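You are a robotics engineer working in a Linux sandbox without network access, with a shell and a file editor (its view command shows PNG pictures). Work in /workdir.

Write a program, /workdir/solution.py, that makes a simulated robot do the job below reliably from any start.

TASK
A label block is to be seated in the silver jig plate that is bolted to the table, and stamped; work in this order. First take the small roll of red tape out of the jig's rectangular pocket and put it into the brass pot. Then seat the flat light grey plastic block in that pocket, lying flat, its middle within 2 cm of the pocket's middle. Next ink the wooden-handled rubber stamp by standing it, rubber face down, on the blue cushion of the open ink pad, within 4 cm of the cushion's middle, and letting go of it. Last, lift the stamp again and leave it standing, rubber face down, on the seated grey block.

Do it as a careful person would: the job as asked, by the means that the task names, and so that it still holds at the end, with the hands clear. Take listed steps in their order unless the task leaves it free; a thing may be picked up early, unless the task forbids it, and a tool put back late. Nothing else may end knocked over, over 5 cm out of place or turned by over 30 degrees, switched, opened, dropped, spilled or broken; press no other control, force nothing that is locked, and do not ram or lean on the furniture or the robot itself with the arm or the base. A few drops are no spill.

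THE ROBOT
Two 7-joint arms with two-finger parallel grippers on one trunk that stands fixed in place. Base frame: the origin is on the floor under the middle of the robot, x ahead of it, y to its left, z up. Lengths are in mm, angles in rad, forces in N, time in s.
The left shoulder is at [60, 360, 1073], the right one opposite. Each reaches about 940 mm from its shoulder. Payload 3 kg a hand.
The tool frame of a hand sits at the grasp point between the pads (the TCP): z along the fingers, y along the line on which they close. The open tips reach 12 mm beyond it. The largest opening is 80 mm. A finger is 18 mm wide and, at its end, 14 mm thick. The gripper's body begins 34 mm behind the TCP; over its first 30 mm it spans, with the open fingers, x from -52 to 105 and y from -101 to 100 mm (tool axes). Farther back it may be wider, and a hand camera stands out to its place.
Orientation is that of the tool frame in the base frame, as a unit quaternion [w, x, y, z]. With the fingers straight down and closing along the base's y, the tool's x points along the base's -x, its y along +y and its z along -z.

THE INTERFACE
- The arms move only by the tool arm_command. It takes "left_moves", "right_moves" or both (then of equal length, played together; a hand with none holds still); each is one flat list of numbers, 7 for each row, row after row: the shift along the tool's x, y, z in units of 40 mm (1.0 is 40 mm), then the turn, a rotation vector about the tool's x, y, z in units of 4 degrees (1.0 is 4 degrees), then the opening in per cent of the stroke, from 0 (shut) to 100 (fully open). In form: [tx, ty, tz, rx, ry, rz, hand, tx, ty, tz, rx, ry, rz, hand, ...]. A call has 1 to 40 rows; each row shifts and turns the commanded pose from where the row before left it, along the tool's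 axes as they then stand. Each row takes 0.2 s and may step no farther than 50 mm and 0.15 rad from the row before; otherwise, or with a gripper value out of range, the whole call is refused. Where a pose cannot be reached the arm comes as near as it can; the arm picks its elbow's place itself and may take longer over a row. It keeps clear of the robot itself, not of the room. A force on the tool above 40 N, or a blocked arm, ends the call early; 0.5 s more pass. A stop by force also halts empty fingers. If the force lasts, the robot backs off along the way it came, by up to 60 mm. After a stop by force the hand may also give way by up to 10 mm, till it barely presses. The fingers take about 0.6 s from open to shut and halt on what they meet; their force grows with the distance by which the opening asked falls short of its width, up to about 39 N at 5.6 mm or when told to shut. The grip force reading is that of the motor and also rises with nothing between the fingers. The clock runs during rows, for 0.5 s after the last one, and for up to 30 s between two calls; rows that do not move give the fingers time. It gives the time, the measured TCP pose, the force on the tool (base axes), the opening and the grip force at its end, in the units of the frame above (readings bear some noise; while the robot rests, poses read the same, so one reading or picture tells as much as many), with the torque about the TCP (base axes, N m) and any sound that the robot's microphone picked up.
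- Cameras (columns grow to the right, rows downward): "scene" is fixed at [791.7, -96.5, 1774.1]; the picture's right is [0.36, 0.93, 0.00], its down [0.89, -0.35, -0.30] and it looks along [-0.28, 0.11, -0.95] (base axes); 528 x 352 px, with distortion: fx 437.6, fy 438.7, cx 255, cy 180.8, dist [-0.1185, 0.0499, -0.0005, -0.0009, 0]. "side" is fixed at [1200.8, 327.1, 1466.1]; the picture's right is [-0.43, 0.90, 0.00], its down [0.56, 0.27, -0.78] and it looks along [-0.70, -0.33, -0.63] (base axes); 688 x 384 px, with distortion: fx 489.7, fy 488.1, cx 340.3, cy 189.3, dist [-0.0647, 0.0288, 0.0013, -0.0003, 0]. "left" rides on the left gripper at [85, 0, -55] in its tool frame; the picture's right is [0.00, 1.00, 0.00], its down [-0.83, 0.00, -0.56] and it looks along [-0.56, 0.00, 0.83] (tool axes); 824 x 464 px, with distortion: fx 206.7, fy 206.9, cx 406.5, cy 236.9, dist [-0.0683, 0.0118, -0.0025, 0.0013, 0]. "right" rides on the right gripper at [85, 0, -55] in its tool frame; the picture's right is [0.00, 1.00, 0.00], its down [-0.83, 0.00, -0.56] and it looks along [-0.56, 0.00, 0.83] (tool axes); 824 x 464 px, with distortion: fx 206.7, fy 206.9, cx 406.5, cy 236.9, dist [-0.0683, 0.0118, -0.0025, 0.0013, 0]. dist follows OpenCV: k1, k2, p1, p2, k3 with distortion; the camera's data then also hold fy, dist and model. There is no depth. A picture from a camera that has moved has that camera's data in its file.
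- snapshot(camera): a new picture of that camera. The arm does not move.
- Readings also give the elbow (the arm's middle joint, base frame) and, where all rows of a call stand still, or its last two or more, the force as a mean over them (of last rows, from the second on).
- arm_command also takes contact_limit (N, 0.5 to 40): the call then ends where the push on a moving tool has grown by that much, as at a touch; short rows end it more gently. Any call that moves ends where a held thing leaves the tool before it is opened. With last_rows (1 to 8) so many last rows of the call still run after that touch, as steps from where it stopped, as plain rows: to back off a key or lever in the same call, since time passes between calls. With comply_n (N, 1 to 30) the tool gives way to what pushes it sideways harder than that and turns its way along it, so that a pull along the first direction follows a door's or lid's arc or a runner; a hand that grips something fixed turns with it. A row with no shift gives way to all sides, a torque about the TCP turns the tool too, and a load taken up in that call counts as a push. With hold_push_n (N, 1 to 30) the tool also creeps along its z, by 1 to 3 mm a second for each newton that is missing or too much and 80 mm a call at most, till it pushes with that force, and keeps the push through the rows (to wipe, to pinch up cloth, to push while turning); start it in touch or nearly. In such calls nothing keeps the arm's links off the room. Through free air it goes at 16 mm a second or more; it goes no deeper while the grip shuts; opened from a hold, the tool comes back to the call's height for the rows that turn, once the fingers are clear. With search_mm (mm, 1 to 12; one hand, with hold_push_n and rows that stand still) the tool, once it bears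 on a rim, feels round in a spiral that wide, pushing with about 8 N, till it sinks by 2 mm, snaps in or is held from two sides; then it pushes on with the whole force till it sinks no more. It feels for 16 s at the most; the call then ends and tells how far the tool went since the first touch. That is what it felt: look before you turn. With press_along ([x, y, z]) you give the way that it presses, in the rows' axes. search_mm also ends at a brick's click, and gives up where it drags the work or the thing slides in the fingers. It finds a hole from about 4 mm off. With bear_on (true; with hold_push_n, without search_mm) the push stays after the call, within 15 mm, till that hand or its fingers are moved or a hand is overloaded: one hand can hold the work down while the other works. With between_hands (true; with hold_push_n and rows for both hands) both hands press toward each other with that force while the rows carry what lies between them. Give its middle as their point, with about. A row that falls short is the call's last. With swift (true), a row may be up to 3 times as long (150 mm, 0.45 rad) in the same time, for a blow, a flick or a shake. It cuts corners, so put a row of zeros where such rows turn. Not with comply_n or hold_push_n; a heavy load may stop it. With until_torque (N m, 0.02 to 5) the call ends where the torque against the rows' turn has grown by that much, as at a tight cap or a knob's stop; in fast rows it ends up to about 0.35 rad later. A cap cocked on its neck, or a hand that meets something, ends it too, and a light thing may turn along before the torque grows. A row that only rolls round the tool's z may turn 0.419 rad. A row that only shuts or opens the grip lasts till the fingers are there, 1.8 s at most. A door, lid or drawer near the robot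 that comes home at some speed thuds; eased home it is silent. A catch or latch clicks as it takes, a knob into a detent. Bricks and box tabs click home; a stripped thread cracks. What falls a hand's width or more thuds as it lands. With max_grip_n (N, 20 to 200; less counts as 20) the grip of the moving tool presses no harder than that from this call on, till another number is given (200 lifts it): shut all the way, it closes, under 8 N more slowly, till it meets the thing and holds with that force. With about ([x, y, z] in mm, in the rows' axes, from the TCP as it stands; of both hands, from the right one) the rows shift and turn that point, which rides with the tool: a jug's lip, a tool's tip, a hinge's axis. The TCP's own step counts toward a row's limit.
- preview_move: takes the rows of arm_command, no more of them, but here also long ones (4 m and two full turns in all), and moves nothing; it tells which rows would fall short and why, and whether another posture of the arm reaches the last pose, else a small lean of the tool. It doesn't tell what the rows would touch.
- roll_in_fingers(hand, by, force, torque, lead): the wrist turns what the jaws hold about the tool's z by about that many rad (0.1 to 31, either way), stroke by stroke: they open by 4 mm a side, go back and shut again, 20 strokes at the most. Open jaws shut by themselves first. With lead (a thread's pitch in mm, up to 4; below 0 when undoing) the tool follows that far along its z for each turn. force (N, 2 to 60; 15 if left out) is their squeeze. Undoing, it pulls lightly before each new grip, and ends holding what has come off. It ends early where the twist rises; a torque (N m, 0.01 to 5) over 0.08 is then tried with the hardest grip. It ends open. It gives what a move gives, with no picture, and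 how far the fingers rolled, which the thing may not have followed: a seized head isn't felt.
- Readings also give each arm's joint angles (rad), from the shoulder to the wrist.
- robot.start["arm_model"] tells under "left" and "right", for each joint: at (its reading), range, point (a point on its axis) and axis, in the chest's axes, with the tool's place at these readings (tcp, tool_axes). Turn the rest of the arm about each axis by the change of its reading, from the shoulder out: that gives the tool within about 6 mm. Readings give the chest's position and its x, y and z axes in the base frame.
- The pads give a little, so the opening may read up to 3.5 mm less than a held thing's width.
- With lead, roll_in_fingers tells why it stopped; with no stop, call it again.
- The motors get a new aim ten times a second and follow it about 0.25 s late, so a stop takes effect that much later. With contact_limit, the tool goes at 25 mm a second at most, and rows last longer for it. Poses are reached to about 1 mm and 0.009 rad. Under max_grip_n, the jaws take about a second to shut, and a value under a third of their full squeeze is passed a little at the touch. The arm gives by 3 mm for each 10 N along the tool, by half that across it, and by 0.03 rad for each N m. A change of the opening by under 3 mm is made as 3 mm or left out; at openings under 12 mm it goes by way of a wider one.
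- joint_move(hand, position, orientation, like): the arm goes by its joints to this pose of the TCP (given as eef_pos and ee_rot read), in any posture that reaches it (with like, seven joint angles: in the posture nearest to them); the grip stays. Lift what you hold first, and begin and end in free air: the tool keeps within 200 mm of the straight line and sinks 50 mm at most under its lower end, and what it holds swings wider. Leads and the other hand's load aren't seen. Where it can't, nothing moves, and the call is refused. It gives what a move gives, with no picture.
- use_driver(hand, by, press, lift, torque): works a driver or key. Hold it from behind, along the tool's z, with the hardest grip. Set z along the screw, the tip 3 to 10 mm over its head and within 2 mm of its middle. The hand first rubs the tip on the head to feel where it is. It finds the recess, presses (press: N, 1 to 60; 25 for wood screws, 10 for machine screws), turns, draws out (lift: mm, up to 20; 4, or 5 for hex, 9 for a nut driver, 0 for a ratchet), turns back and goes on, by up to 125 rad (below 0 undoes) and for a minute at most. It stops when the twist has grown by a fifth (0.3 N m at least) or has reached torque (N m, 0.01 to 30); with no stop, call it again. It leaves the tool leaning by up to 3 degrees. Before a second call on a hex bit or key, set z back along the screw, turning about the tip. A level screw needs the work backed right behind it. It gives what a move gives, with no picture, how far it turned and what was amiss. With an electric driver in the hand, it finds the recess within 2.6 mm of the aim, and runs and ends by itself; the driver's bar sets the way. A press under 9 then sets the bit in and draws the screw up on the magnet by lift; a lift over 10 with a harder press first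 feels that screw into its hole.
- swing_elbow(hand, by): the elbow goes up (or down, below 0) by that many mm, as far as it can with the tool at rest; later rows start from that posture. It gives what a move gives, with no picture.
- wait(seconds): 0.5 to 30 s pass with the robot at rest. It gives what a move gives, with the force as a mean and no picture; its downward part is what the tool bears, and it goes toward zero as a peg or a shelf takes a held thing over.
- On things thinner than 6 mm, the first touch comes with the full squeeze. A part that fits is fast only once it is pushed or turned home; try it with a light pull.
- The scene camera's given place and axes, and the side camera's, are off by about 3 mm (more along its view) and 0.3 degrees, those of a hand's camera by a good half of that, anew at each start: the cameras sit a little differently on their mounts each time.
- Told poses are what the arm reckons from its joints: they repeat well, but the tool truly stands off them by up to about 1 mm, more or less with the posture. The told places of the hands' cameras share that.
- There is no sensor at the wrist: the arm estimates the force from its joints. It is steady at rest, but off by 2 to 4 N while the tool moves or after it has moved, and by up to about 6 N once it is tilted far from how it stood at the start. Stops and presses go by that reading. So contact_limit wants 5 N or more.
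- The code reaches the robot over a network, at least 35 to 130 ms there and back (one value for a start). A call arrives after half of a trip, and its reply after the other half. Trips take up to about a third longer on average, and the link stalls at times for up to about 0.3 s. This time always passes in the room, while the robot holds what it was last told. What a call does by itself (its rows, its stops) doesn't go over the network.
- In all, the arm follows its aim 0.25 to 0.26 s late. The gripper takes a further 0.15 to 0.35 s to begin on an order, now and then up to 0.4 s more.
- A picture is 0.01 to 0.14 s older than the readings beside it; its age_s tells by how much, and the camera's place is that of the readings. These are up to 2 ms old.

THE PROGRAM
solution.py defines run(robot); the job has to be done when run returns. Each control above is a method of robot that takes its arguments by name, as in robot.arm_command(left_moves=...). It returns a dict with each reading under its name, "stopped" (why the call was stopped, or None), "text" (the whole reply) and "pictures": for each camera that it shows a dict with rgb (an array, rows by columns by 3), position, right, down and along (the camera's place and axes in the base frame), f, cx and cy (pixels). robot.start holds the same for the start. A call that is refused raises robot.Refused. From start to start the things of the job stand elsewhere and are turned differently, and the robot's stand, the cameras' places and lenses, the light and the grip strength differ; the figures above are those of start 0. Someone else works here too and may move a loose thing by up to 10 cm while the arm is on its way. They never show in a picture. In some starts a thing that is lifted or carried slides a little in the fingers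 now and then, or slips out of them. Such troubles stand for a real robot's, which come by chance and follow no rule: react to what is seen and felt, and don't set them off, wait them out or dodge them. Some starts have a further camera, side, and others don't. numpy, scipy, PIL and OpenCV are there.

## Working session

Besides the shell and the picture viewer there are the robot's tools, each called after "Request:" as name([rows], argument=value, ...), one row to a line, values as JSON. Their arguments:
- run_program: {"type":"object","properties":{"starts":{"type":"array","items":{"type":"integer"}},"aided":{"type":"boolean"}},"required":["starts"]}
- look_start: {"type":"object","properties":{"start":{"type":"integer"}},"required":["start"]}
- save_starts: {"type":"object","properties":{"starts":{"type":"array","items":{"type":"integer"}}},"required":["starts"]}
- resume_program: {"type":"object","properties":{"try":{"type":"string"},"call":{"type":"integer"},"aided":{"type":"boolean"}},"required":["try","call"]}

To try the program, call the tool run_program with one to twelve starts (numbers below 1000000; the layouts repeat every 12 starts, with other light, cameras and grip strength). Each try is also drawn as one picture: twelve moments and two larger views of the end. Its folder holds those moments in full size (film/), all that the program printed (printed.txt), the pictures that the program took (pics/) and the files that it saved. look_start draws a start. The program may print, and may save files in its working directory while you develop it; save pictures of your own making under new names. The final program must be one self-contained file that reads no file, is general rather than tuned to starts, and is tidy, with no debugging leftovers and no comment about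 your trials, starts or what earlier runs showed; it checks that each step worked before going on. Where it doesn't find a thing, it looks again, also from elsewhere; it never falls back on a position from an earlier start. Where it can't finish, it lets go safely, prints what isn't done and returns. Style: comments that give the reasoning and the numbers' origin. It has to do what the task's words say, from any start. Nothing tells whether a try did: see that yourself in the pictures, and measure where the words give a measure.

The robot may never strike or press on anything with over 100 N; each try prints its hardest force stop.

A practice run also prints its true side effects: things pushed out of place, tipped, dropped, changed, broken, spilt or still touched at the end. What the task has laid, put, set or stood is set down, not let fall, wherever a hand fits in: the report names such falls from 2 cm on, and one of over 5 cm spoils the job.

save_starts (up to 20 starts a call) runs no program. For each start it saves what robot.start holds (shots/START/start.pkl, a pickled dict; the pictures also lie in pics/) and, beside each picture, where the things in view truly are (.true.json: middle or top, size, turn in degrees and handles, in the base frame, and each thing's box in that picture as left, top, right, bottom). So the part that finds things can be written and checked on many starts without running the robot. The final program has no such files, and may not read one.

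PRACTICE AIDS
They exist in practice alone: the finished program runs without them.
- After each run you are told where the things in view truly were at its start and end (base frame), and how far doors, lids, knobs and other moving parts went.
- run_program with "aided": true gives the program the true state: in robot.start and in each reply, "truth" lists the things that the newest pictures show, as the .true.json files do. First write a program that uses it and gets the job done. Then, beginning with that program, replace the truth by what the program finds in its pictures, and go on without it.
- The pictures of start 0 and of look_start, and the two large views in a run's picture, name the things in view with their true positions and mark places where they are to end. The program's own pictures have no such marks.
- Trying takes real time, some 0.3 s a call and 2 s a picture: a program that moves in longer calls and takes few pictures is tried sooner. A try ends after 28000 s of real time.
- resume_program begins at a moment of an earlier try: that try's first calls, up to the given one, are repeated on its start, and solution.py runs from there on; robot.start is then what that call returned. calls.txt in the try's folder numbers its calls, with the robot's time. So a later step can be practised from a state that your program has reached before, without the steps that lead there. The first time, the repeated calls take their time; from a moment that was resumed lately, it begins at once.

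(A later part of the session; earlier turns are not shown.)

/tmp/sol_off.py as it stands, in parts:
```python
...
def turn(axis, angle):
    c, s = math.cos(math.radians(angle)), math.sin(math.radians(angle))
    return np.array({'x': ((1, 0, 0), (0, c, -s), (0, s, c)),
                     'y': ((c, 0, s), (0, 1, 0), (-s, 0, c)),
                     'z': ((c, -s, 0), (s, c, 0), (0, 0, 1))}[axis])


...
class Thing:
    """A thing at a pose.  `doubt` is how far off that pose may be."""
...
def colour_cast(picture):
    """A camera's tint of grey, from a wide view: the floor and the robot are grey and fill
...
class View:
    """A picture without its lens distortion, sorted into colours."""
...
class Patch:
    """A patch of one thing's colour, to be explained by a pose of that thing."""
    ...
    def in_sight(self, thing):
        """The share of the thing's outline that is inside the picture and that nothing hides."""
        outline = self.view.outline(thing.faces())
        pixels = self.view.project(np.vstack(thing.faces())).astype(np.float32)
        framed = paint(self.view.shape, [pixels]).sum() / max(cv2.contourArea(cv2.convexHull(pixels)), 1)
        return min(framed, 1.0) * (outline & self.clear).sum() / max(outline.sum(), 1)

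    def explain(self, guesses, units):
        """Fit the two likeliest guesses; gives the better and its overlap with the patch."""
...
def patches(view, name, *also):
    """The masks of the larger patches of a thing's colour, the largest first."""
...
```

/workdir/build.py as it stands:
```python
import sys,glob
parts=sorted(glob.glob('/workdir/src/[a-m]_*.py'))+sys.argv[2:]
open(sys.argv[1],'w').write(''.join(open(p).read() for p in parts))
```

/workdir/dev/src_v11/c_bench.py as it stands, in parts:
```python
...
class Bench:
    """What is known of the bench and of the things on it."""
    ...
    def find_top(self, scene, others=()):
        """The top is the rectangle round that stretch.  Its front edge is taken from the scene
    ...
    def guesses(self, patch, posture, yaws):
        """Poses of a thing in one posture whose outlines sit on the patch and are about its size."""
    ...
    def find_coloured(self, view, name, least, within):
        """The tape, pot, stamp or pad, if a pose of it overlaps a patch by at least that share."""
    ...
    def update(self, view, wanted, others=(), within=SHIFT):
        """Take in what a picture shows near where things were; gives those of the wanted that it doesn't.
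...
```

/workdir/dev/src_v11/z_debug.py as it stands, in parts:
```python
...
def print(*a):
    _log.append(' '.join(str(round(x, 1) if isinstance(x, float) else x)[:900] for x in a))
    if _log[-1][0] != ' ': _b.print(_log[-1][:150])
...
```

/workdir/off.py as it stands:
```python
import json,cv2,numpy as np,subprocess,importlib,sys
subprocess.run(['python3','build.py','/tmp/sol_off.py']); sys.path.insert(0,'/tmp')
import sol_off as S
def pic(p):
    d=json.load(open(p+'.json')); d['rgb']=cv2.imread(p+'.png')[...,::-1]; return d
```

View /tmp/a.png

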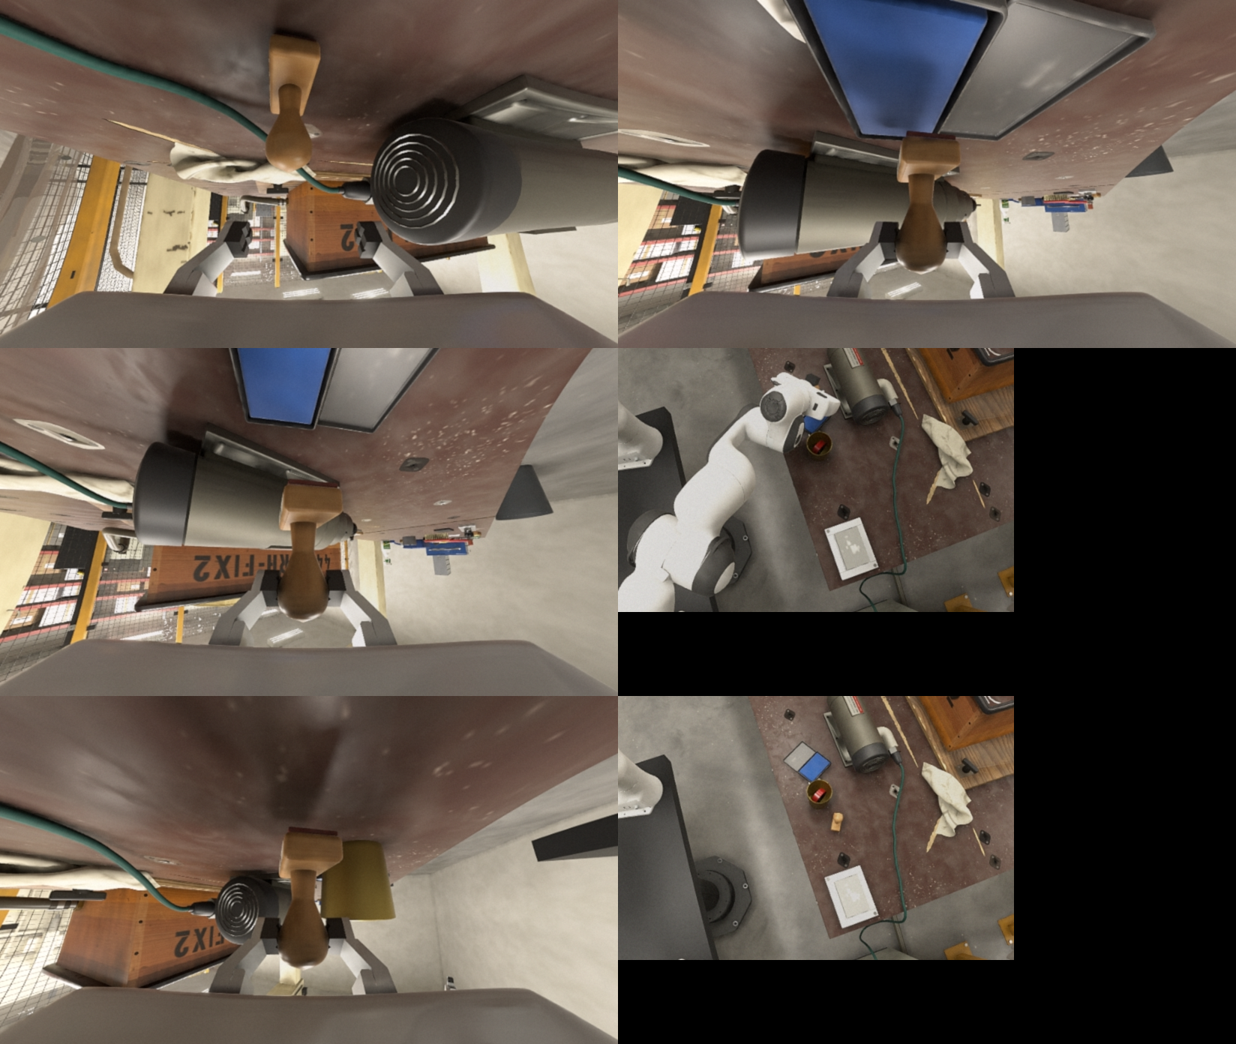

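```bash
cd /workdir && grep -n "def find_coloured" -A75 src/c_bench.py; grep -n "    def update" -A45 src/c_bench.py
```

```text
176:    def find_coloured(self, view, name, least, within):
177-        """The tape, pot, stamp or pad, if a pose of it overlaps a patch by at least that share."""
178-        level, half_turn, full_turn = np.eye(3), range(0, 180, 20), range(0, 360, 20)
179-        postures = {'pot': [(level, [0], 0.0)], 'pad': [(level, half_turn, 0.0)],
180-                    'tape': [(level, [0], 0.0), (turn('x', 90), half_turn, 0.0)],
181-                    # Fallen, it lies on a long side or, more rarely, leans on an end and the knob.
182-                    'stamp': [(level, half_turn, 0.0), (turn('x', 91), full_turn, 0.0),
183-                              (turn('y', 109), full_turn, 0.05)]}[name]
184-        known = self.things.get(name)
185-        best, best_overlap = None, least
186-        # The tape in the pot hides much of the brass, so the two make one patch.
187-        for mask in patches(view, name, *['tape'] * (name == 'pot' and self.tape_in_pot())):
188-            patch = Patch(view, name, mask)
189-            if name == 'tape' and self.in_pot(patch):
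190-                return Thing(name, self.things['pot'].at + (POT_FLOOR + TAPE_RADIUS) * UP, turn('x', 90))
191-            for posture, yaws, handicap in postures:
192-                guesses = best_overlap < 0.88 and self.guesses(patch, posture, yaws)
193-                if not guesses:
194-                    continue
195-                if name == 'pad' and known:  # close up it runs out of the picture, and its patch's middle misleads
196-                    guesses.append(known)
197-                thing, overlap = patch.explain(guesses, (6.0, 6.0, 10.0) if len(yaws) > 1 else (6.0, 6.0))
198-                # From afar two postures can look alike: a change of posture has to be plain.
199-                overlap -= handicap + 0.08 * (thing.upright != (known.upright if known else True))
200-                if overlap > best_overlap and patch.in_sight(thing) > least - 0.1 and self.plausible(thing, within):
201-                    best, best_overlap = thing, overlap
202-        if best and name == 'pad':
203-            best = max(best, Thing(name, best.at, turn('z', 180) @ best.axes), key=lambda pad: self.lid_fits(view, pad))
204-        return best
205-
206-    def lid_fits(self, view, pad):
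207-        """The pad's lid is on the side where the bench is hidden, and stays there once that is known."""
208-        if 'pad' in self.things:
209-            return -abs(wrap(pad.yaw - self.things['pad'].yaw))
210-        lid = np.array([(x, y, 5) for x in range(-45, 50, 10) for y in range(45, 105, 10)]) @ pad.axes.T + pad.at
211-        return np.mean(view.sample(~view.table & ~view.colour['pot'], lid[None]) * on_map(self.top, lid))
212-
213-    def in_pot(self, patch):
214-        """Whether the patch shows within the pot's mouth, and fills some of it."""
215-        pot = self.things.get('pot')
216-        if not pot or patch.view.depth(pot.at) < 50:
217-            return False
218-        mouth = patch.view.outline([lathe((POT_RADIUS + 3, POT_HEIGHT)) + pot.at])
219-        return (patch.mask & mouth).sum() > max(0.9 * patch.mask.sum(), 0.04 * mouth.sum())
220-
221-    def find_plate(self, view, name, within):
222-        """The jig or the block: a pale grey rectangle of its size with the bench around it."""
223-        length, width, height = JIG if name == 'jig' else BLOCK
224-        level = GRID + (TABLE + height) * UP
225-        seen = (view.sample(view.seen, level) > 0.5) & self.top
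226-        table = (view.sample(view.table, level) > 0.5) & seen
227-        if table.sum() < 200:
228-            return None
229-        # Against the bench nearby the plates are twice as bright or more; glare and the pad's lid less.
230-        light = view.sample(view.light, level)
231-        total, count = [cv2.blur(values * table, (51, 51)) for values in (light, np.ones_like(light))]
232-        bright = light * count > 1.5 * total
233-        pale, table = bright & (view.sample(view.grey, level) > 0.5), table & ~bright
234-        others = [part for key, thing in self.things.items()
235-                  if key != name and key in ('jig', 'pad') for part in thing.parts()]
236-        seen &= ~footprint(others) & ~grown(view.sample(view.colour['tape'], level) > 0.5, 1)
237-        charts = [(np.where(pale, 1.0, -1.0 * table) * seen).astype(np.float32),
238-                  (table & seen).astype(np.float32), seen.astype(np.float32)]
239-        known = self.things.get(name)
240-        near = not known or np.linalg.norm((GRID - known.at)[..., :2], axis=2) < within
241-        best, best_score = known if name == 'jig' else None, 0.0  # glare may mask the jig, but it is bolted down
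242-        for yaw in range(0, 180, 6):
243-            face, rim = [paint((53, 53), [cells(box(length + more, width + more, 0, 0) @ turn('z', yaw).T
244-                                                + np.append(CORNER + 26 * CELL, 0))]).astype(np.float32)
245-                         for more in (-5, 25)]
246-            rim -= face
247-            filled, framed, face_seen, rim_seen = [cv2.filter2D(charts[index], -1, kernel / kernel.sum())
248-                                                   for index, kernel in ((0, face), (1, rim), (2, face), (2, rim))]
249-            # A third of it may be hidden or overhang; what shows has to be right.
250-            right = (face_seen > 0.55) & (filled > 0.85 * face_seen) & (framed > 0.42 * rim_seen)
251-            score = (filled + 0.7 * framed) * (right & near)
290:    def update(self, view, wanted, others=(), within=SHIFT):
291-        """Take in what a picture shows near where things were; gives those of the wanted that it doesn't.
292-
293-        The others are seen in passing, often aslant or half hidden, so they
294-        count only where the picture is good and they have plainly moved.
295-        """
296-        missing = []
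297-        for name in (name for name in NAMES if name in wanted or name in others):
298-            least, reach = (0.65, within) if name in wanted else (0.8, SHIFT)
299-            if name in ('jig', 'block'):
300-                thing = self.find_plate(view, name, reach)
301-            else:
302-                thing = self.find_coloured(view, name, least, reach)
303-            if not thing or not self.plausible(thing, reach):
304-                missing += [name] * (name in wanted)
305-                continue
306-            thing.doubt = 2 + 4 * view.grain(thing.at)
307-            known = self.things.get(name)
308-            moved = not known or apart(thing.at, known.at) > thing.doubt + known.doubt
309-            if name in wanted:  # a coarse sight that agrees with a fine one doesn't replace it
310-                take = moved or thing.upright != known.upright or thing.doubt < max(known.doubt, 10)
311-            else:
312-                take = known and moved and thing.upright == known.upright and thing.doubt < 15
313-            if take:
314-                if name == 'pot' and self.tape_in_pot():  # what is in it has gone along
315-                    self.things['tape'].at[:2] = thing.at[:2]
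316-                self.things[name] = thing
317-        return missing
318-
319-    # -- what is in the way
320-
321-    def chart_fixtures(self, views, shoulders):
322-        """Heights of what else stands on the bench.
323-
324-        A place is free from that height up at which a camera sees the bench
325-        or a known thing through it.  Stretches under 45 mm wide that hide the
326-        bench (ports, scratches, the cord) are flat.
327-        """
328-        known = [part for thing in self.things.values() for part in thing.parts()]
329-        clear = [(view, (view.table | grown(view.outline(known), 3)) & view.seen) for view in views]
330-        self.fixtures, standing = [], self.inside > 20
331-        for height in (45.0, 70.0, 95.0, 120.0):
332-            free = np.any([view.sample(mask, GRID + (TABLE + height) * UP) > 0.5 for view, mask in clear], axis=0)
333-            standing = opened(standing & ~opened(free, 2), 4)
334-            self.fixtures.append((TABLE + min(height + 25, TALLEST), inset(~standing)))
335-        # Beside the bench nothing was measured, and a cabinet stands there: keep above 1080.
```

```bash
cd /workdir && cat src/b_vision.py
```

```text
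# ---------------------------------------------------------------- pictures

def disc(radius):
    size = 2 * max(int(round(radius)), 1) + 1
    return cv2.getStructuringElement(cv2.MORPH_ELLIPSE, (size, size))


def opened(mask, radius):
    return cv2.morphologyEx(mask.astype(np.uint8), cv2.MORPH_OPEN, disc(radius)) > 0


def closed(mask, radius):
    return cv2.morphologyEx(mask.astype(np.uint8), cv2.MORPH_CLOSE, disc(radius)) > 0


def grown(mask, radius):
    return cv2.dilate(mask.astype(np.uint8), disc(radius)) > 0


def paint(shape, outlines):
    """A mask of the convex hulls of sets of pixel positions."""
    mask = np.zeros(shape, np.uint8)
    for points in outlines:
        hull = cv2.convexHull(np.round(np.clip(points, -4000, 4000) * 16).astype(np.int32))
        cv2.fillConvexPoly(mask, hull, 1, cv2.LINE_8, 4)
    return mask


def tints(rgb):
    """Logs of red and of blue over green, which shading leaves alone."""
    log = np.log(rgb + 4)
    return log[..., ::2] - log[..., 1:2]


def colour_cast(picture):
    """A camera's tint of grey, from a wide view: the floor and the robot are grey and fill
    about half of it, so theirs is the commonest tint.  Dark and clipped pixels tell nothing."""
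    rgb = cv2.GaussianBlur(np.asarray(picture['rgb'], np.float32), (0, 0), 0.6)
    found = tints(rgb[(rgb[..., 1] > 60) & (rgb.max(axis=2) < 250)])
    counts, edges, _ = np.histogram2d(*found.T, bins=200, range=[(-0.5, 0.5)] * 2)
    peak = np.unravel_index(np.argmax(cv2.GaussianBlur(counts, (0, 0), 5.0)), counts.shape)
    return ((edges[:-1] + edges[1:]) / 2)[list(peak)]


class View:
    """A picture without its lens distortion, sorted into colours."""

    BORDER = 30  # straightening pushes the picture's corners outward

    def __init__(self, picture, cast, own_parts=()):
        self.at = np.array(picture['position'], float)
        self.axes = np.array([picture[key] for key in ('right', 'down', 'along')], float)
        lens = np.array([[picture['f'], 0, picture['cx']],
                         [0, picture.get('fy', picture['f']), picture['cy']], [0, 0, 1]])
        self.lens = lens + [[0, 0, self.BORDER], [0, 0, self.BORDER], [0, 0, 0]]
        raw = np.asarray(picture['rgb'], np.float32)
        self.shape = tuple(side + 2 * self.BORDER for side in raw.shape[:2])
        maps = cv2.initUndistortRectifyMap(lens, np.array(picture.get('dist', [0.0] * 5)), None,
                                           self.lens, self.shape[::-1], cv2.CV_32FC1)
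        rgb = cv2.remap(raw, *maps, cv2.INTER_LINEAR, borderMode=cv2.BORDER_REPLICATE)
        self.seen = cv2.remap(np.ones(raw.shape[:2], np.uint8), *maps, cv2.INTER_NEAREST) > 0
        self.sort_colours(cv2.GaussianBlur(rgb, (0, 0), 0.6), cast)
        if len(own_parts):
            self.seen &= ~grown(self.outline(own_parts), 3)

    def sort_colours(self, rgb, cast):
        tint = (tints(rgb) - cast).astype(np.float32)
        self.light, red, yellow = rgb[..., 1], tint[..., 0], -tint[..., 1]
        self.table = (red > 0.07) & (red < 0.42) & (yellow < 0.8 * red)
        # Metal mirrors the lamps, whose light can be bluer than that on the floor.
        self.grey = (np.hypot(red, yellow) < np.where(yellow < 0, 0.16, 0.09)) | (rgb.min(axis=2) > 215)
        # Blur spreads the tape's strong red over a dark ground: its outline is where that has halved.
        excess = rgb[..., 0] - rgb[..., 1]
        self.colour = {
            'tape': (red > 0.42) & (yellow < 0.5 * red) & (excess > 0.5 * cv2.dilate(excess, disc(3))),
            'pot': (yellow > 0.35) & (red > 0.1 * yellow) & (red < 0.42 * yellow),
            'stamp': (yellow > 0.18) & (red > 0.42 * yellow) & (red < 1.1 * yellow),
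            'pad': (yellow < -0.2) & (red < -0.08),
        }

    def depth(self, points):
        return (points - self.at) @ self.axes[2]

    def project(self, points):
        local = (points - self.at) @ self.axes.T @ self.lens.T
        return local[..., :2] / np.maximum(local[..., 2:], 1.0)

    def at_height(self, pixel, z):
        """Where the ray through a pixel meets a level, or None."""
        ray = np.linalg.solve(self.lens, [pixel[0], pixel[1], 1.0]) @ self.axes
        run = (z - self.at[2]) / ray[2]
        return self.at + run * ray if run > 0 else None

    def sample(self, image, points):
        """The image's values where a grid of points appears, 0 outside."""
        pixels = self.project(points).astype(np.float32)
        pixels[self.depth(points) < 5] = -9
        return cv2.remap(image.astype(np.float32), pixels, None, cv2.INTER_LINEAR)

    def outline(self, parts):
        return paint(self.shape, [self.project(part) for part in parts]) > 0

    def grain(self, point):
        """The width of one pixel on a level face at that point."""
        offset = point - self.at
        distance = np.linalg.norm(offset)
        slant = distance / max(abs(offset[2]), 1.0)
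        return distance * np.sqrt(slant) / self.lens[0, 0]


def fit(view, weight, posed, units, size=160):
    """Move a shape till its outline holds the most weight.

    `posed` turns a vector of changes into a Thing, and `units` are the first
    steps.  The picture is enlarged to `size` pixels across the shape, so that
    the outline settles on fractions of a pixel.
    """
    pixels = view.project(np.vstack(posed(np.zeros(len(units))).faces()))
    low, high = pixels.min(axis=0), pixels.max(axis=0)
    span = max(high - low) + 4
    scale, corner = size / span, low - 0.4 * span
    width, height = np.ceil((high - low + 0.8 * span) * scale).astype(int)
    crop = cv2.warpAffine(weight, np.column_stack([np.eye(2), -corner]) * scale, (width, height))

    def loss(steps):
        thing = posed(steps * units)
        face, fringe = [paint(crop.shape, [(view.project(part) - corner) * scale for part in parts])
                        for parts in (thing.faces(), thing.parts(FRINGES))]
        return -float(np.dot(crop.ravel(), (face | fringe & (crop > 0)).ravel())) / scale ** 2

    steps = np.zeros(len(units))
    for stride in (1.0, 0.3):
        simplex = steps + np.vstack([np.zeros(len(units)), stride * np.eye(len(units))])
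        best = minimize(loss, steps, method='Nelder-Mead', options={
            'initial_simplex': simplex, 'xatol': 0.02, 'fatol': np.inf, 'maxfev': 200})
        steps = best.x
    return posed(steps * units), -best.fun


def sliding(thing):
    """The poses of a thing that is shifted and turned on what it stands on."""
    def posed(change):
        axes = turn('z', change[2]) @ thing.axes if len(change) > 2 else thing.axes
        return Thing(thing.name, thing.at + [change[0], change[1], 0.0], axes)
    return posed


def centroid(mask):
    moments = cv2.moments(mask.astype(np.uint8), True)
    return np.array([moments['m10'], moments['m01']]) / max(moments['m00'], 1.0)


class Patch:
    """A patch of one thing's colour, to be explained by a pose of that thing."""

    def __init__(self, view, name, mask):
        self.view, self.name = view, name
        hull = paint(view.shape, [np.argwhere(mask)[:, ::-1]]) > 0
        # Of a convex thing the bore, or what stands in or on it, counts too.
        self.mask = (hull if len(FACES[name]) == 1 else binary_fill_holes(mask)) & view.seen
        self.middle = centroid(self.mask)
        # Other coloured things may stand in front, so they count neither way; nor does the stamp's white label.
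        others = np.any([opened(other, 2) for other in view.colour.values()], axis=0)
        self.clear = view.seen & (self.mask | ~others)
        self.open = self.clear & (self.mask | ~(hull & view.grey))
        self.weight = cv2.GaussianBlur((self.mask - 0.5).astype(np.float32) * self.open, (0, 0), 1.5)

    def overlap(self, thing):
        outline = (self.view.outline(thing.faces()) & self.open
                   | self.view.outline(thing.parts(FRINGES)) & self.mask)
        return (outline & self.mask).sum() / max((outline | self.mask).sum(), 1)

    def in_sight(self, thing):
        """The share of the thing's outline that is inside the picture and that nothing hides."""
        outline = self.view.outline(thing.faces())
        pixels = self.view.project(np.vstack(thing.faces())).astype(np.float32)
        framed = paint(self.view.shape, [pixels]).sum() / max(cv2.contourArea(cv2.convexHull(pixels)), 1)
        return min(framed, 1.0) * (outline & self.clear).sum() / max(outline.sum(), 1)

    def explain(self, guesses, units):
        """Fit the two likeliest guesses; gives the better and its overlap with the patch."""
        def gain(thing):
            return self.weight[self.view.outline(thing.faces())].sum()
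        fits = [fit(self.view, self.weight, sliding(guess), np.array(units))
                for guess in sorted(guesses, key=gain, reverse=True)[:2]]
        thing = max(fits, key=lambda found: found[1])[0]
        return thing, self.overlap(thing)


def with_label(view, patch, wood):
    """With its white label up, the fallen stamp shows little wood but its handle.  Yields the patch
    joined with each smaller white one that it meets, and with the base's ends, which are within 34 mm."""
    area = patch.sum()  # the handle's is 34 mm squared
    wood = wood & (cv2.distanceTransform((~patch).astype(np.uint8), cv2.DIST_L2, 5) < np.sqrt(area))
    white = view.grey & (view.light > np.median(view.light[patch]))
    _, labels, stats, _ = cv2.connectedComponentsWithStats(white.astype(np.uint8))
    for label in np.unique(labels[grown(patch, 3)]):
        if 0.1 * area < stats[label, cv2.CC_STAT_AREA] < area:
            yield closed(wood | (labels == label), 2)
    if wood.sum() > 1.03 * area:  # on the pale jig the label can't be told
        yield wood


def patches(view, name, *also):
    """The masks of the larger patches of a thing's colour, the largest first."""
    mask = np.any([view.colour[key] for key in (name, *also)], axis=0) & view.seen
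    if name == 'stamp':  # the tape's core and the pot's fringe have the colour of wood
        mask &= ~closed(opened(view.colour['tape'], 1), 8) & ~grown(opened(view.colour['pot'], 2), 2)
    if name == 'pot':  # glare can bleach its floor and leave a thin ring round that
        mask |= binary_fill_holes(closed(mask, 2)) & (view.light > 200)
    mask = opened(mask, 1)
    _, labels, stats, _ = cv2.connectedComponentsWithStats(grown(mask, 2).astype(np.uint8))
    pieces = [mask & (labels == label) for label in 1 + np.argsort(-stats[1:, cv2.CC_STAT_AREA])[:12]]
    pieces = [piece for piece in pieces if piece.sum() >= 30]
    for piece in pieces:
        yield piece
        if name == 'stamp':
            yield from with_label(view, piece, mask)
    if name == 'pad':  # the stamp, held over the cushion, may leave only its corners to be seen
        wood = grown(opened(view.colour['stamp'], 4), 5)
        corners = [piece for piece in pieces if (piece & wood).any()]
        if len(corners) > 1:
            yield np.any(corners, axis=0)


def fit_plate(view, guess):
    """Settle the jig's or the block's upper face on its bright outline.

    The weight is brightness less its local mean, so only outlines count and
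    a bright neighbour or the floor behind doesn't draw the face away.
    """
    for blur in (6.0, 2.0):  # mm: first to catch the outline, then to be exact
        inside = view.outline(guess.faces()) & view.seen
        around = grown(inside, 20) & view.table & view.seen
        if inside.sum() < 50 or around.sum() < 50:
            return None
        dark, pale = np.median(view.light[around]), np.percentile(view.light[inside], 35)
        level = np.clip((view.light - dark) / max(pale - dark, 20.0), 0, 1)
        seen = view.seen.astype(np.float32)
        sigma = max(blur * view.lens[0, 0] / view.depth(guess.at), 1.0)
        fine, broad = [cv2.GaussianBlur(level * seen, (0, 0), s) / (cv2.GaussianBlur(seen, (0, 0), s) + 1e-3)
                       for s in (0.5 * sigma, 1.5 * sigma)]
        guess, _ = fit(view, (fine - broad) * seen, sliding(guess), np.array([blur, blur, blur / 2]), 360)
    return guess
```

```bash
cd /workdir && cat > /tmp/t1.py <<'E'
import sys; sys.path.insert(0,'/workdir')
from off import *
d='runs/054_start12008/pics/'
cast={k:S.colour_cast(pic(d+'000_'+k)) for k in('left','right','scene')}
pad=S.Thing('pad',(696,220,780),S.turn('z',30))
for f in ('127_right','129_right'):
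    v=S.View(pic(d+f),cast['right'])
    for m in S.patches(v,'pad'):
        p=S.Patch(v,'pad',m)
        t,o=p.explain([pad],(6.,6.,10.))
        print(f,m.sum(),t.at.round(1),round(t.yaw,1),'overlap',round(o,2),'sight',round(p.in_sight(t),2), 'cam',v.at.round(), v.axes[2].round(2))
E
OMP_NUM_THREADS=1 python3 /tmp/t1.py; sed -n 140,420p src/f_job.py
```

```text
127_right 36648 [697.  219.4 780. ] 33.5 overlap 0.91 sight 0.92 cam [626. 178. 859.] [ 0.75  0.64 -0.18]
127_right 698 [697.2 218.5 780. ] 31.0 overlap 0.0 sight 0.0 cam [626. 178. 859.] [ 0.75  0.64 -0.18]
129_right 12572 [701.5 222.4 780. ] 26.8 overlap 0.91 sight 0.32 cam [626. 178. 929.] [ 0.75  0.64 -0.18]
129_right 1053 [698.4 219.3 780. ] 31.5 overlap 0.0 sight 0.0 cam [626. 178. 929.] [ 0.75  0.64 -0.18]

    def view_from_above(self, point, height=190.0):
        """Bring a camera over a point; gives its arm."""
        arm, poses, _ = self.choose(views_from_above(point + height * UP), STROKE)
        self.travel(arm, poses)
        return arm

    def hover_over(self, plan, *needed):
        """Go above the planned pose and look; plan anew till the plan holds at close range.

        Between two equally good plans the pictures' noise decides, so a plan
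        that was made from close by stands for as long as nothing has moved.
        """
        arm, poses, note = plan()
        for attempt in range(4):
            self.travel(arm, poses)
            before, held = dict(self.things), arm.held
            self.look(arm, *needed)
            steady = (attempt > 0 and arm.held is held
                      and all(apart(thing.at, self.things[name].at) < 4 for name, thing in before.items()))
            new_arm, new_poses, new_note = plan()
            change = new_poses[0] - poses[0]
            alike = (new_arm is arm and np.linalg.norm(change[:3]) < 20 and np.abs(change[3:]).max() < 10
                     and route(arm, self.bench, new_poses))
            if alike or not steady:
                arm, poses, note = new_arm, new_poses, new_note
            if alike or steady:
                arm.move(poses[0])
                return arm, poses[1], note
        raise Setback('things do not stay where they are')

    # -- the tape and the stamp: picking up and setting down

    def beneath(self, point):
        """The flat things in or on which a point is."""
        return [key for key, size in (('jig', JIG), ('pad', CUSHION), ('block', BLOCK))
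                if self.things[key].covers(point, size)]

    def plan_transfer(self, name, grips, places, target):
        """The best (arm, poses, hold) for a grip after which there is also a place, or None."""
        thing = self.things[name]
        here = self.bench.obstacles(but=[name, *self.beneath(thing.parts()[-1].mean(axis=0))])  # the ring or the knob
        there = self.bench.obstacles(but=[name, *target])
        plans, best, grips = [], np.inf, list(grips(thing))
        for arm in self.arms:
            for cost, pose, held in ranked(arm, arm.pose, grips, opening_for(grips[0][2]), here, spread=np.inf):
                if cost > best + 10:
                    break
                for extra, end, _ in ranked(arm, pose, places(held), opening_for(held), there)[:4]:
                    best = min(best, cost + extra)
                    plans.append((cost + extra, arm, pose, held, end))
        all_round = self.bench.all_round()
        for _, arm, pose, held, end in sorted(plans, key=cost_of)[:80]:
            above = shifted(pose, HOVER * UP)
            poses = [above, pose, above, shifted(end, HOVER * UP), end]
            if arm.posture_for(poses, all_round):
                return arm, poses, held
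        return None

    def spots_toward(self, name, start, goal):
        """(cost, place) of bare places on the way to a goal, from which one arm can go on to it."""
        spots = [(cost + 0.05 * (apart(spot, start) + apart(spot, goal))
                  + min(stretch(arm, spot, 850) + stretch(arm, goal, REACH[name]) for arm in self.arms), spot)
                 for cost, spot in self.bench.free_spots(name)
                 if min(apart(arm.shoulder, spot) for arm in self.arms) < 850]
        return sorted(spots, key=cost_of)[:40]

    def rests_for(self, thing, grips, spots, goal):
        """(cost, pose) of the thing lying as it does on one of the spots, where
        a hand can give it one of the grips, best a hand that also reaches the goal."""
        obstacles = self.bench.obstacles(but=[thing.name])
        for (cost, spot), yaw in itertools.product(spots, range(0, 360, 30)):
            axes = turn('z', yaw) @ thing.axes
            body = np.vstack(SHAPES[thing.name]) @ axes.T
            low, high = body.min(axis=0), body.max(axis=0)
            rest = Thing(thing.name, spot - (*(low + high)[:2] / 2, low[2]), axes)
            options = list(grips(rest))
            costs = [option[0] + stretch(arm, goal, REACH[thing.name]) for arm in self.arms
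                     for option in ranked(arm, arm.pose, options, opening_for(options[0][2]), obstacles, 0.0)]
            if costs and (apart(rest.at, thing.at) > 40 or yaw and not thing.upright):
                yield cost + min(costs), rest

    def stands_for_tape(self, spots):
        tape = self.things['tape']
        standing = Thing('tape', tape.at, turn('x', 90)) if tape.upright else tape
        return list(self.rests_for(standing, grips_on_standing_tape, spots, self.things['pot'].at))

    def ways_for(self, name, goal, places):
        """(grips, places, what is at those places) for the tape or the stamp, the most direct first.

        Where it can't go to its goal in one grip (the tape lies flat, or no arm reaches both ends) it is
        stood on a bare place on the way.  Where it has fallen badly it is first laid somewhere better.
        """
        thing, at = self.things[name], self.things[goal].at
        spots = self.spots_toward(name, thing.at, at)
        if name == 'stamp':
            grips = grips_on_standing_stamp if thing.upright else grips_on_lying_stamp
            for grips in (grips, grips_askew_on_stamp) if thing.upright else (grips,):
                yield grips, places, self.beneath(at)
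                yield grips, lambda held: places_on_bench(held, spots), []
        else:
            grips = grips_on_flat_tape if thing.upright else grips_on_standing_tape
            if not thing.upright:
                yield grips, places, [goal]
            stands = self.stands_for_tape(spots)
            yield grips, lambda held: places_on_edge(held, stands), []
        if name == 'tape' or not thing.upright:
            rests = list(self.rests_for(thing, grips, spots[::2], at))
            yield grips_anyhow, lambda held: places_like(held, rests), []

    def transfer(self, name, goal, places):
        """Take the tape or the stamp a step toward its goal."""
        def plan():
            for grips, way, target in self.ways_for(name, goal, places):
                found = self.plan_transfer(name, grips, way, target)
                if found:
                    return found[0], found[1], (found[2], way, target)
            raise NoGrip(f'no hand can take the {name} on')

        try:
            arm, pose, (held, way, target) = self.hover_over(plan, name)
        except NoGrip:
            # It is dragged only once tight grips have been tried too.  A standing
            # stamp would tip over, and what lies on the pad would take the pad along.
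            thing = self.things[name]
            on_pad = (footprint(thing.parts()) & footprint(self.things['pad'].parts())).any()
            if self.bench.margin > TIGHT or name == 'stamp' and thing.upright or on_pad:
                raise
            arm = self.draw_out(name)
        else:
            self.pick(arm, pose, held)
            self.set_down(arm, way, target)
        self.look(arm, name)

    def plan_draw(self, name):
        """A press on a thing, and the best free shift of 60 mm: away from what is tall, and toward an arm."""
        thing = self.things[name]
        but = [name, *self.beneath(thing.at)]
        obstacles, points = self.bench.obstacles(but), np.vstack(thing.parts())
        middle, shares = points.mean(axis=0), np.linspace(0, 1, 5)

        def free(body, shift, margin):  # no tighter on the way than at its start
            rooms = [obstacles.clearance(body + share * shift) for share in shares]
            return min(rooms) >= min(rooms[0], margin) - CELL and rooms[-1] > 0

        shifts = [(min(stretch(arm, middle + shift, 850) for arm in self.arms)
                   - 0.2 * obstacles.clearance((middle + shift + 40 * UP)[None]), shift)
                  for shift in (60 * heading(angle) for angle in YAWS)
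                  if free(points, shift, 10) and on_map(self.bench.inside, middle + shift) > 60]
        for _, shift in sorted(shifts, key=cost_of):
            options = [(cost, pose, shift) for cost, pose in presses_on_top(thing)
                       if free(placed(hand_points(0), pose), shift, 20)]
            with contextlib.suppress(Setback):
                return self.choose(options, 0, but, lift=HOVER, then=lambda pose, shift: [shifted(pose, shift)])
        raise Setback(f'no hand gets to the {name}')

    def draw_out(self, name):
        """A grip needs room for the gripper's width, a press does not; gives the arm that has done it."""
        arm, pose, shift = self.hover_over(lambda: self.plan_draw(name), name)
        arm.set_gap(0.0)
        if not arm.feel(pose_at((*pose[:2], TABLE + 20), *pose[3:])):
            arm.fail(pose, f'it did not meet the {name}')
        self.rub(arm, shifted(pose, shift))
        self.things[name] = Thing(name, self.things[name].at + shift, self.things[name].axes, doubt=30.0)
        arm.move(shifted(arm.pose, 40 * UP))
        arm.set_gap(STROKE)
        return arm

    def pick(self, arm, pose, held):
        arm.set_gap(opening_for(held))
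        if arm.feel(pose, 10.0):
            arm.fail(pose, f'it met something on its way down to the {held.name}')
        arm.set_gap(0.0)
        if abs(arm.gap - grip_width(held)) > 6:
            arm.set_gap(opening_for(held))
            raise Setback(f'the fingers did not close on the {held.name}')
        arm.held = held
        arm.move(shifted(arm.pose, 20 * UP), step=10.0)

    def set_down(self, arm, places, target):
        name = arm.held.name
        # Over the pot the tape has to clear the rim; elsewhere it is kept close to where it goes.
        height = POT_HEIGHT + 12 if 'pot' in target else 25.0
        needed = [key for key in target if key in ('pot', 'pad')]

        def plan():
            return self.choose(places(arm.held), opening_for(arm.held), [name, *target], [arm], height)

        for _ in range(3):
            _, pose, _ = self.hover_over(plan, *needed)
            arm.feel(shifted(pose, -12 * UP))
            if arm.pose[2] < pose[2] + 16:  # it may have slid out of the fingers by as much
                break
            arm.shunned.append(pose)
            arm.move(shifted(pose, height * UP), step=15.0)
        else:
            raise Setback(f'the {name} catches on something on its way down')
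        held, arm.held = arm.held, None
        self.things[name] = in_room(held, arm.pose)
        self.things[name].doubt = 8.0
        arm.set_gap(arm.gap + 7 if 'pot' in target else opening_for(held))
        arm.move(shifted(arm.pose, max(height, HOVER) * UP), step=15.0)

    # -- the block

    def ways_to_lay(self, rest, forwards):
        """(cost, hand, poses, rest) for laying the block to rest there, the fingers pointing one of these ways.

        A slope of 45 degrees lets it down most gently; the wrist's stop or the bench may ask for more.
        """
        obstacles = self.bench.obstacles(but=['block'], with_top=True)
        for arm, side, forward, slope in itertools.product(self.arms, (1, -1), forwards, (45, 54, 62)):
            hand = Scoop(arm, side, forward, slope)
            # The pocket is 4 mm wider than the block: its far edge goes down 3.5 mm from the wall.
            poses = hand.laying(rest.at - 1.5 * hand.forward)
            if (arm.slack(poses[0]) > 0 and min(obstacles.clearance(placed(HAND, pose)) for pose in poses) > 5
                    and arm.posture_for(poses, obstacles)):
                yield (abs(forward - forwards[0]) / 6 + slope - 45 + 10 * (side != arm.sign)
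                       + max(40 - arm.slack(poses[0]), 0)), hand, poses, rest

    def ways_for_block(self, edge):
        """Lists of ways to lay the block, the best first.  It goes into the pocket, from before the jig or from
        behind it; failing that, to a bare place by the edge, 30 mm in, from which it can be taken anew."""
        block, inward = self.things['block'], self.bench.inward
        forward = inward + wrap(self.things['jig'].yaw + 90 - inward, 180)
        ways = list(self.ways_to_lay(self.pocket(block), (forward, forward + 180)))
        yield ways
        obstacles = self.bench.obstacles(but=['block'])
        for goal in edge[::4]:
            rest = Thing('block', goal.at + (Scoop.OVERHANG + 30) * heading(inward), goal.axes, 15.0)
            if (obstacles.clearance(np.vstack(goal.parts() + rest.parts())) > 20
                    and next(self.ways_to_take([(0.0, goal, goal)], ways), None)):
                yield list(self.ways_to_lay(rest, [inward]))

    def slides_to(self, goal, obstacles):
        """The first leg of a free way for the block: straight, or else along the edge first.  Or None."""
        block, left = self.things['block'], heading(self.bench.inward + 90)
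        corner = Thing('block', block.at + left * ((goal.at - block.at) @ left), goal.axes)
        face = SHAPES['block'][0] * (1, 1, 0)

        def room(start, end):
            return [obstacles.clearance(face @ turn('z', start.yaw + share * wrap(end.yaw - start.yaw)).T
                                        + (start.at + share * (end.at - start.at)) * (1, 1, 0))
                    for share in np.linspace(0, 1, 9)]

        for legs in ([block, goal], [block, corner, goal]):
            rooms = [value for start, end in zip(legs, legs[1:]) for value in room(start, end)]
            if rooms[-1] > 0 and min(rooms) >= min(rooms[0], 10) - CELL - 0.5:  # no tighter than it lies now
                return max(12 - rooms[-1], 0) + 10 * len(legs), legs[1]
        return None

    def ways_to_take(self, stations, ways):
        """Of the stations (cost, the block overhanging, its next pose on the way there) and the ways to lay
        it, the pairs that one arm can join, the best first: (next pose, hand, poses to lay it, rest)."""
        bench, options = self.bench, []
        obstacles, all_round = bench.obstacles(but=['block']), bench.all_round()
        for (price, goal, leg), (cost, hand, laying, rest) in itertools.product(stations, ways):
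            taking = Scoop(hand.arm, hand.side, bench.inward, 25).taking(goal.at)
            slack = min(hand.arm.slack(pose) for pose in taking)
            if slack > 15 and obstacles.clearance(placed(hand_points(40), taking[4])) > obstacles.margin:
                failures = sum(apart(taking[0], pose) < 40 for pose in hand.arm.shunned)
                total = price + cost + 0.2 * max(80 - slack, 0) + 60 * failures
                options.append((total, taking, leg, hand, laying, rest))
        return ((leg, hand, laying, rest) for _, taking, leg, hand, laying, rest in sorted(options, key=cost_of)[:60]
                if hand.arm.posture_for(taking + laying, all_round))

    def station(self):
        """Choose where on the front edge the block is to overhang; gives the best of `ways_to_take`."""
        bench, block = self.bench, self.things['block']
        obstacles, inward = bench.obstacles(but=['block']), heading(bench.inward)
        axes = turn('z', block.yaw + wrap(bench.inward + 90 - block.yaw, 180))
        foot = block.at + inward * (BLOCK[1] / 2 - Scoop.OVERHANG - bench.from_edge(block.at))
        edge = [Thing('block', (*(foot + offset * axes[:, 0])[:2], TABLE), axes) for offset in range(-600, 610, 10)]
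        edge = [goal for goal in edge if on_map(bench.inside, goal.at + 100 * inward) > 65]  # not over either end
        legs = [(goal, self.slides_to(goal, obstacles)) for goal in edge]
        stations = [(leg[0] + 0.1 * apart(goal.at, foot), goal, leg[1]) for goal, leg in legs if leg]
        for ways in self.ways_for_block(edge):
            for way in self.ways_to_take(stations, ways):
                return way
        raise Setback('the block has no free way to the edge')
```

```bash
cd /workdir && sed -n 135,176p src/c_bench.py; cat >> /tmp/t1.py <<'E'
import glob
sc=sorted(glob.glob(d+'*_scene.png'))
b=S.Bench(); b.find_top(S.View(pic(sc[2][:-4]),cast['scene']))
b.update(S.View(pic(sc[2][:-4]),cast['scene']),['pad','pot'],within=np.inf); print(b.things['pad'].at,b.things['pad'].yaw)
v=S.View(pic(d+'127_right'),cast['right'])
p=S.Patch(v,'pad',next(S.patches(v,'pad')))
g=b.guesses(p,np.eye(3),range(0,180,20)); print([(x.at.round(),round(x.yaw)) for x in g])
t=b.find_coloured(v,'pad',0.65,S.SHIFT); print(t and (t.at,t.yaw))
E
OMP_NUM_THREADS=1 python3 /tmp/t1.py
```

```text
        thing, body = Thing(name, at, axes), np.vstack(SHAPES[name]) @ axes.T
        floor = TABLE if name in ('pot', 'pad') else self.support(name, at + (body.min(axis=0) + body.max(axis=0)) / 2)
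        if name == 'stamp' and not thing.upright:
            floor = np.mean([self.support(name, at + axes @ (x, 0, 8.5)) for x in (-25, 25)])
            slope = (self.support(name, at + KNOB * axes[:, 2]) - floor) / KNOB
            thing.axes = Rotation.from_rotvec(slope * np.cross(axes[:, 2], UP)).as_matrix() @ axes
        thing.at[2] = floor - body[:, 2].min()
        return thing

    def settle(self, patch, guess):
        """Shift a guess till its outline is centred on the patch, resting on what is under it."""
        view, thing = patch.view, guess
        for _ in range(3):  # the place tells the support, and the support the place
            thing = self.rested(guess.name, thing.at, guess.axes)
            outline, heights = view.outline(thing.faces()) & patch.open, np.vstack(thing.parts())[:, 2]
            level = (heights.min() + heights.max()) / 2
            seen, meant = view.at_height(patch.middle, level), view.at_height(centroid(outline), level)
            if outline.any() and seen is not None and meant is not None:
                thing.at += seen - meant
        return thing

    def guesses(self, patch, posture, yaws):
        """Poses of a thing in one posture whose outlines sit on the patch and are about its size."""
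        name, face = patch.name, np.vstack(FACES[patch.name]) @ posture.T
        middle = (face.min(axis=0) + face.max(axis=0)) / 2
        point = patch.view.at_height(patch.middle, TABLE + middle[2] - min(face[:, 2].min(), 0.0))
        if point is None or np.hypot(*point[:2]) > WORK_RADIUS or not on_map(grown(self.top, 6), point):
            return []
        guesses = [Thing(name, point - turn('z', yaw) @ middle, turn('z', yaw) @ posture) for yaw in yaws]
        sizes = [(patch.view.outline(guess.faces()) & patch.open).sum() for guess in guesses]
        if not 0.4 * min(sizes) < patch.mask.sum() < 2.5 * max(sizes):
            return []
        return [self.settle(patch, guess) for guess in guesses]

    def plausible(self, thing, within):
        """On the bench, not too far from where it was, and not the pot's side, which mirrors wood and red."""
        middle = np.vstack(thing.faces()).mean(axis=0)
        known, pot = self.things.get(thing.name), self.things.get('pot')
        return (on_map(self.top, middle) and (not known or apart(thing.at, known.at) < within)
                and (thing.name != 'stamp' or not pot or apart(middle, pot.at) > POT_RADIUS))

    def find_coloured(self, view, name, least, within):
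127_right 36648 [697.  219.4 780. ] 33.5 overlap 0.91 sight 0.92 cam [626. 178. 859.] [ 0.75  0.64 -0.18]
127_right 698 [697.2 218.5 780. ] 31.0 overlap 0.0 sight 0.0 cam [626. 178. 859.] [ 0.75  0.64 -0.18]
129_right 12572 [701.5 222.4 780. ] 26.8 overlap 0.91 sight 0.32 cam [626. 178. 929.] [ 0.75  0.64 -0.18]
129_right 1053 [698.4 219.3 780. ] 31.5 overlap 0.0 sight 0.0 cam [626. 178. 929.] [ 0.75  0.64 -0.18]
[693.71135274 227.56013645 780.        ] 28.97802568724452
[(array([687., 206., 780.]), 0), (array([683., 208., 780.]), 20), (array([680., 210., 780.]), 40), (array([679., 214., 780.]), 60), (array([677., 218., 780.]), 80), (array([678., 215., 780.]), 100), (array([682., 215., 780.]), 120), (array([685., 211., 780.]), 140), (array([684., 207., 780.]), 160)]
(array([691.90059671, 213.86166622, 780.        ]), 30.565149803535917)
```

```bash
cd /workdir && cat dev/rerun.py; grep -n "def view" -A14 src/d_arm.py; grep -n "def check_hold" -A32 src/d_arm.py; cat runs/054_start12008/pics/127_right.json; ls runs/054_start12008
```

```text
# replays a debug run's replies into the program, offline
import sys,glob,pickle; sys.path.insert(0,'/workdir')
from off import *
np.set_printoptions(precision=1,suppress=True,linewidth=200)
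class Done(BaseException): pass
class Replay:
    class Refused(Exception): pass
    def __init__(s,r,last):
        s.start=pickle.load(open(f"shots/{r.split('start')[1]}/start.pkl",'rb')); s.calls=pickle.load(open(f'{r}/calls.pkl','rb')); s.n=0; s.last=last
        s.pics=iter([f[:-4] for f in sorted(glob.glob(f'{r}/pics/*.png')) if '/000_' not in f])
    def __getattr__(s,k):
        def g(**kw):
            if s.n>=s.last: raise Done
            n,kind,_,x=s.calls[s.n]; s.n+=1; assert kind==k,(n,kind,k)
            if k=='snapshot': return {'pictures':{kw['camera']:pic(next(s.pics))}}
            return {**x,'text':'ok'}
        return g
def upto(r,last):
    rob=Replay(r,last); job=S.Job(rob); J=S.Job; S.Job=lambda _:job
    try: S.run(rob)
    except Done: pass
    finally: S.Job=J
    return job
310:    def view(self):
311-        """A picture from the hand's camera, in which the hand itself counts as unseen."""
312-        picture = dict(self.robot.snapshot(camera=self.side)['pictures'][self.side])
313-        picture['position'] = picture['position'] + axes_of(self.pose) @ self.mount
314-        own = finger_parts(self.gap) + [lattice((-28, 15), (-101, 101), (-34, -50))]
315-        return View(picture, self.cast, [placed(part, self.pose) for part in own])
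316-
317-    def calibrate(self):
318-        """The camera sits up to 5 mm off its told place.  Find that from the open fingers: each black
319-        pad meets its pale finger 9.6 mm behind its face, along a side and then across its root."""
320-        corners = np.array([(9, 9.3, TIP), (9, 9.6, -3.7), (-9, 9.8, -3.7)]) + (0, self.gap / 2, 0)
321-        seam = np.vstack([np.linspace(start, end, 12)[2:-2] for start, end in zip(corners, corners[1:])])
322-        pale, black = [np.vstack([seam + (0, more, 0), (seam + (0, more, 0)) * (1, -1, 1)]) for more in (1, -1)]
323-        view, best = self.view(), np.zeros(3)
324-        for steps in (np.arange(-7.0, 7.5), np.arange(-1.0, 1.1, 0.2)):
331:    def check_hold(self, view):
332-        """See how the tape or the stamp lies in the fingers now: between the flat
333-        pads it can slide two ways and turn about the closing line."""
334-        pose, held = self.pose, self.held
335-        expected = view.outline(in_room(held, pose).parts())
336-        masks = [mask for mask in patches(view, held.name) if (mask & expected).any()]
337-        if not masks:
338-            return
339-        patch = Patch(view, held.name, max(masks, key=lambda mask: (mask & expected).sum()))
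340-
341-        def posed(change):
342-            out, aside, tilt = np.append(change, (0, 0))[:3]
343-            tilted = turn('y', tilt)
344-            return in_room(Thing(held.name, tilted @ held.at + [aside, 0, out], tilted @ held.axes), pose)
345-
346-        # Held by its faces the tape shows only its rim, which tells no more than how far it has slid out.
347-        by_faces = held.name == 'tape' and abs(held.axes[1, 2]) > 0.9
348-        thing, _ = fit(view, patch.weight, posed, np.array([3.0] if by_faces else [3.0, 3.0, 8.0]))
349-        # The grip is known to 2 mm, as well as this fit, so only a plainly better pose replaces it.
350-        # Glare can hide a part of the thing, so some of it has to show where it was not expected.
351-        stray = (patch.mask & ~grown(expected, 3)).sum() / patch.mask.sum()
352-        if stray > 0.005 and patch.overlap(thing) > max(patch.overlap(in_room(held, pose)) + 0.05, 0.87):
353-            self.held = in_hand(thing, pose)
{"position": [625.6, 178.1, 858.9], "right": [-0.6471, 0.7624, 0.0025], "down": [0.1411, 0.1166, 0.9831], "along": [0.7492, 0.6365, -0.1829], "f": 206.7, "cx": 406.5, "cy": 236.9, "fy": 206.9, "dist": [-0.0683, 0.0118, -0.0025, 0.0013, 0], "model": "radial", "age_s": 0.038}calls.txt
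film
film.png
pics
printed.txt
solution.py
```

```bash
cd /workdir && cat > /tmp/t2.py <<'E'
import sys,glob; sys.path.insert(0,'/workdir')
from off import *
d='runs/054_start12008/pics/'
cast={k:S.colour_cast(pic(d+'000_'+k)) for k in('left','right','scene')}
sc=sorted(glob.glob(d+'*_scene.png'))
b=S.Bench(); b.find_top(S.View(pic(sc[2][:-4]),cast['scene']))
b.update(S.View(pic(sc[2][:-4]),cast['scene']),['pad','pot'],within=np.inf)
rng=np.random.default_rng(0)
ex=S.Patch.explain
def explain(self,g,u):
    t,o=ex(self,g,u); print('    fit',t.at.round(1),round(t.yaw,1),round(o,2),round(self.in_sight(t),2),self.mask.sum()); return t,o
S.Patch.explain=explain
for i in range(10):
    p=dict(pic(d+'127_right')); dm=rng.normal(0,2.5,3); p['position']=np.array(p['position'])+dm
    v=S.View(p,cast['right'])
    b.things['pad']=S.Thing('pad',(696+rng.normal(0,3),220+rng.normal(0,3),780),S.turn('z',30))
    t=b.find_coloured(v,'pad',0.65,S.SHIFT); print(dm.round(1),t and (t.at.round(1),round(t.yaw,1)))
E
OMP_NUM_THREADS=1 python3 /tmp/t2.py
```

```text
    fit [697.7 216.8 780. ] 29.2 0.89 0.84 37350
[ 0.3 -0.3  1.6] (array([697.7, 216.8, 780. ]), 29.2)
    fit [698.7 219.7 780. ] 28.5 0.88 0.83 37350
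[0.9 3.3 2.4] (array([698.7, 219.7, 780. ]), 28.5)
    fit [692.2 217.4 780. ] 30.7 0.98 0.88 37350
[-1.6  0.1 -5.8] (array([692.2, 217.4, 780. ]), 30.7)
    fit [687.  211.4 780. ] 31.2 0.9 0.53 37350
[-1.8 -1.4 -0.8] None
    fit [695.5 221.2 780. ] 30.7 0.93 0.87 37350
[-0.3  3.4 -1.7] (array([695.5, 221.2, 780. ]), 30.7)
    fit [695.6 215.4 780. ] 29.9 0.94 0.86 37350
[ 0.2 -1.9 -2.3] (array([695.6, 215.4, 780. ]), 29.9)
    fit [694.2 216.7 780. ] 30.2 0.92 0.86 37350
[-2.5 -0.5 -0.4] (array([694.2, 216.7, 780. ]), 30.2)
    fit [690.5 211.6 780. ] 30.7 0.89 0.56 37350
[ 0.9 -1.6 -0.3] (array([690.5, 211.6, 780. ]), 30.7)
    fit [696.2 220.5 780. ] 30.4 0.86 0.86 37350
[-3.1  3.8  3.4] (array([696.2, 220.5, 780. ]), 30.4)
    fit [698.5 219.4 780. ] 26.9 0.84 0.81 37350
[-0.8  3.6  4.9] (array([698.5, 219.4, 780. ]), 26.9)
```

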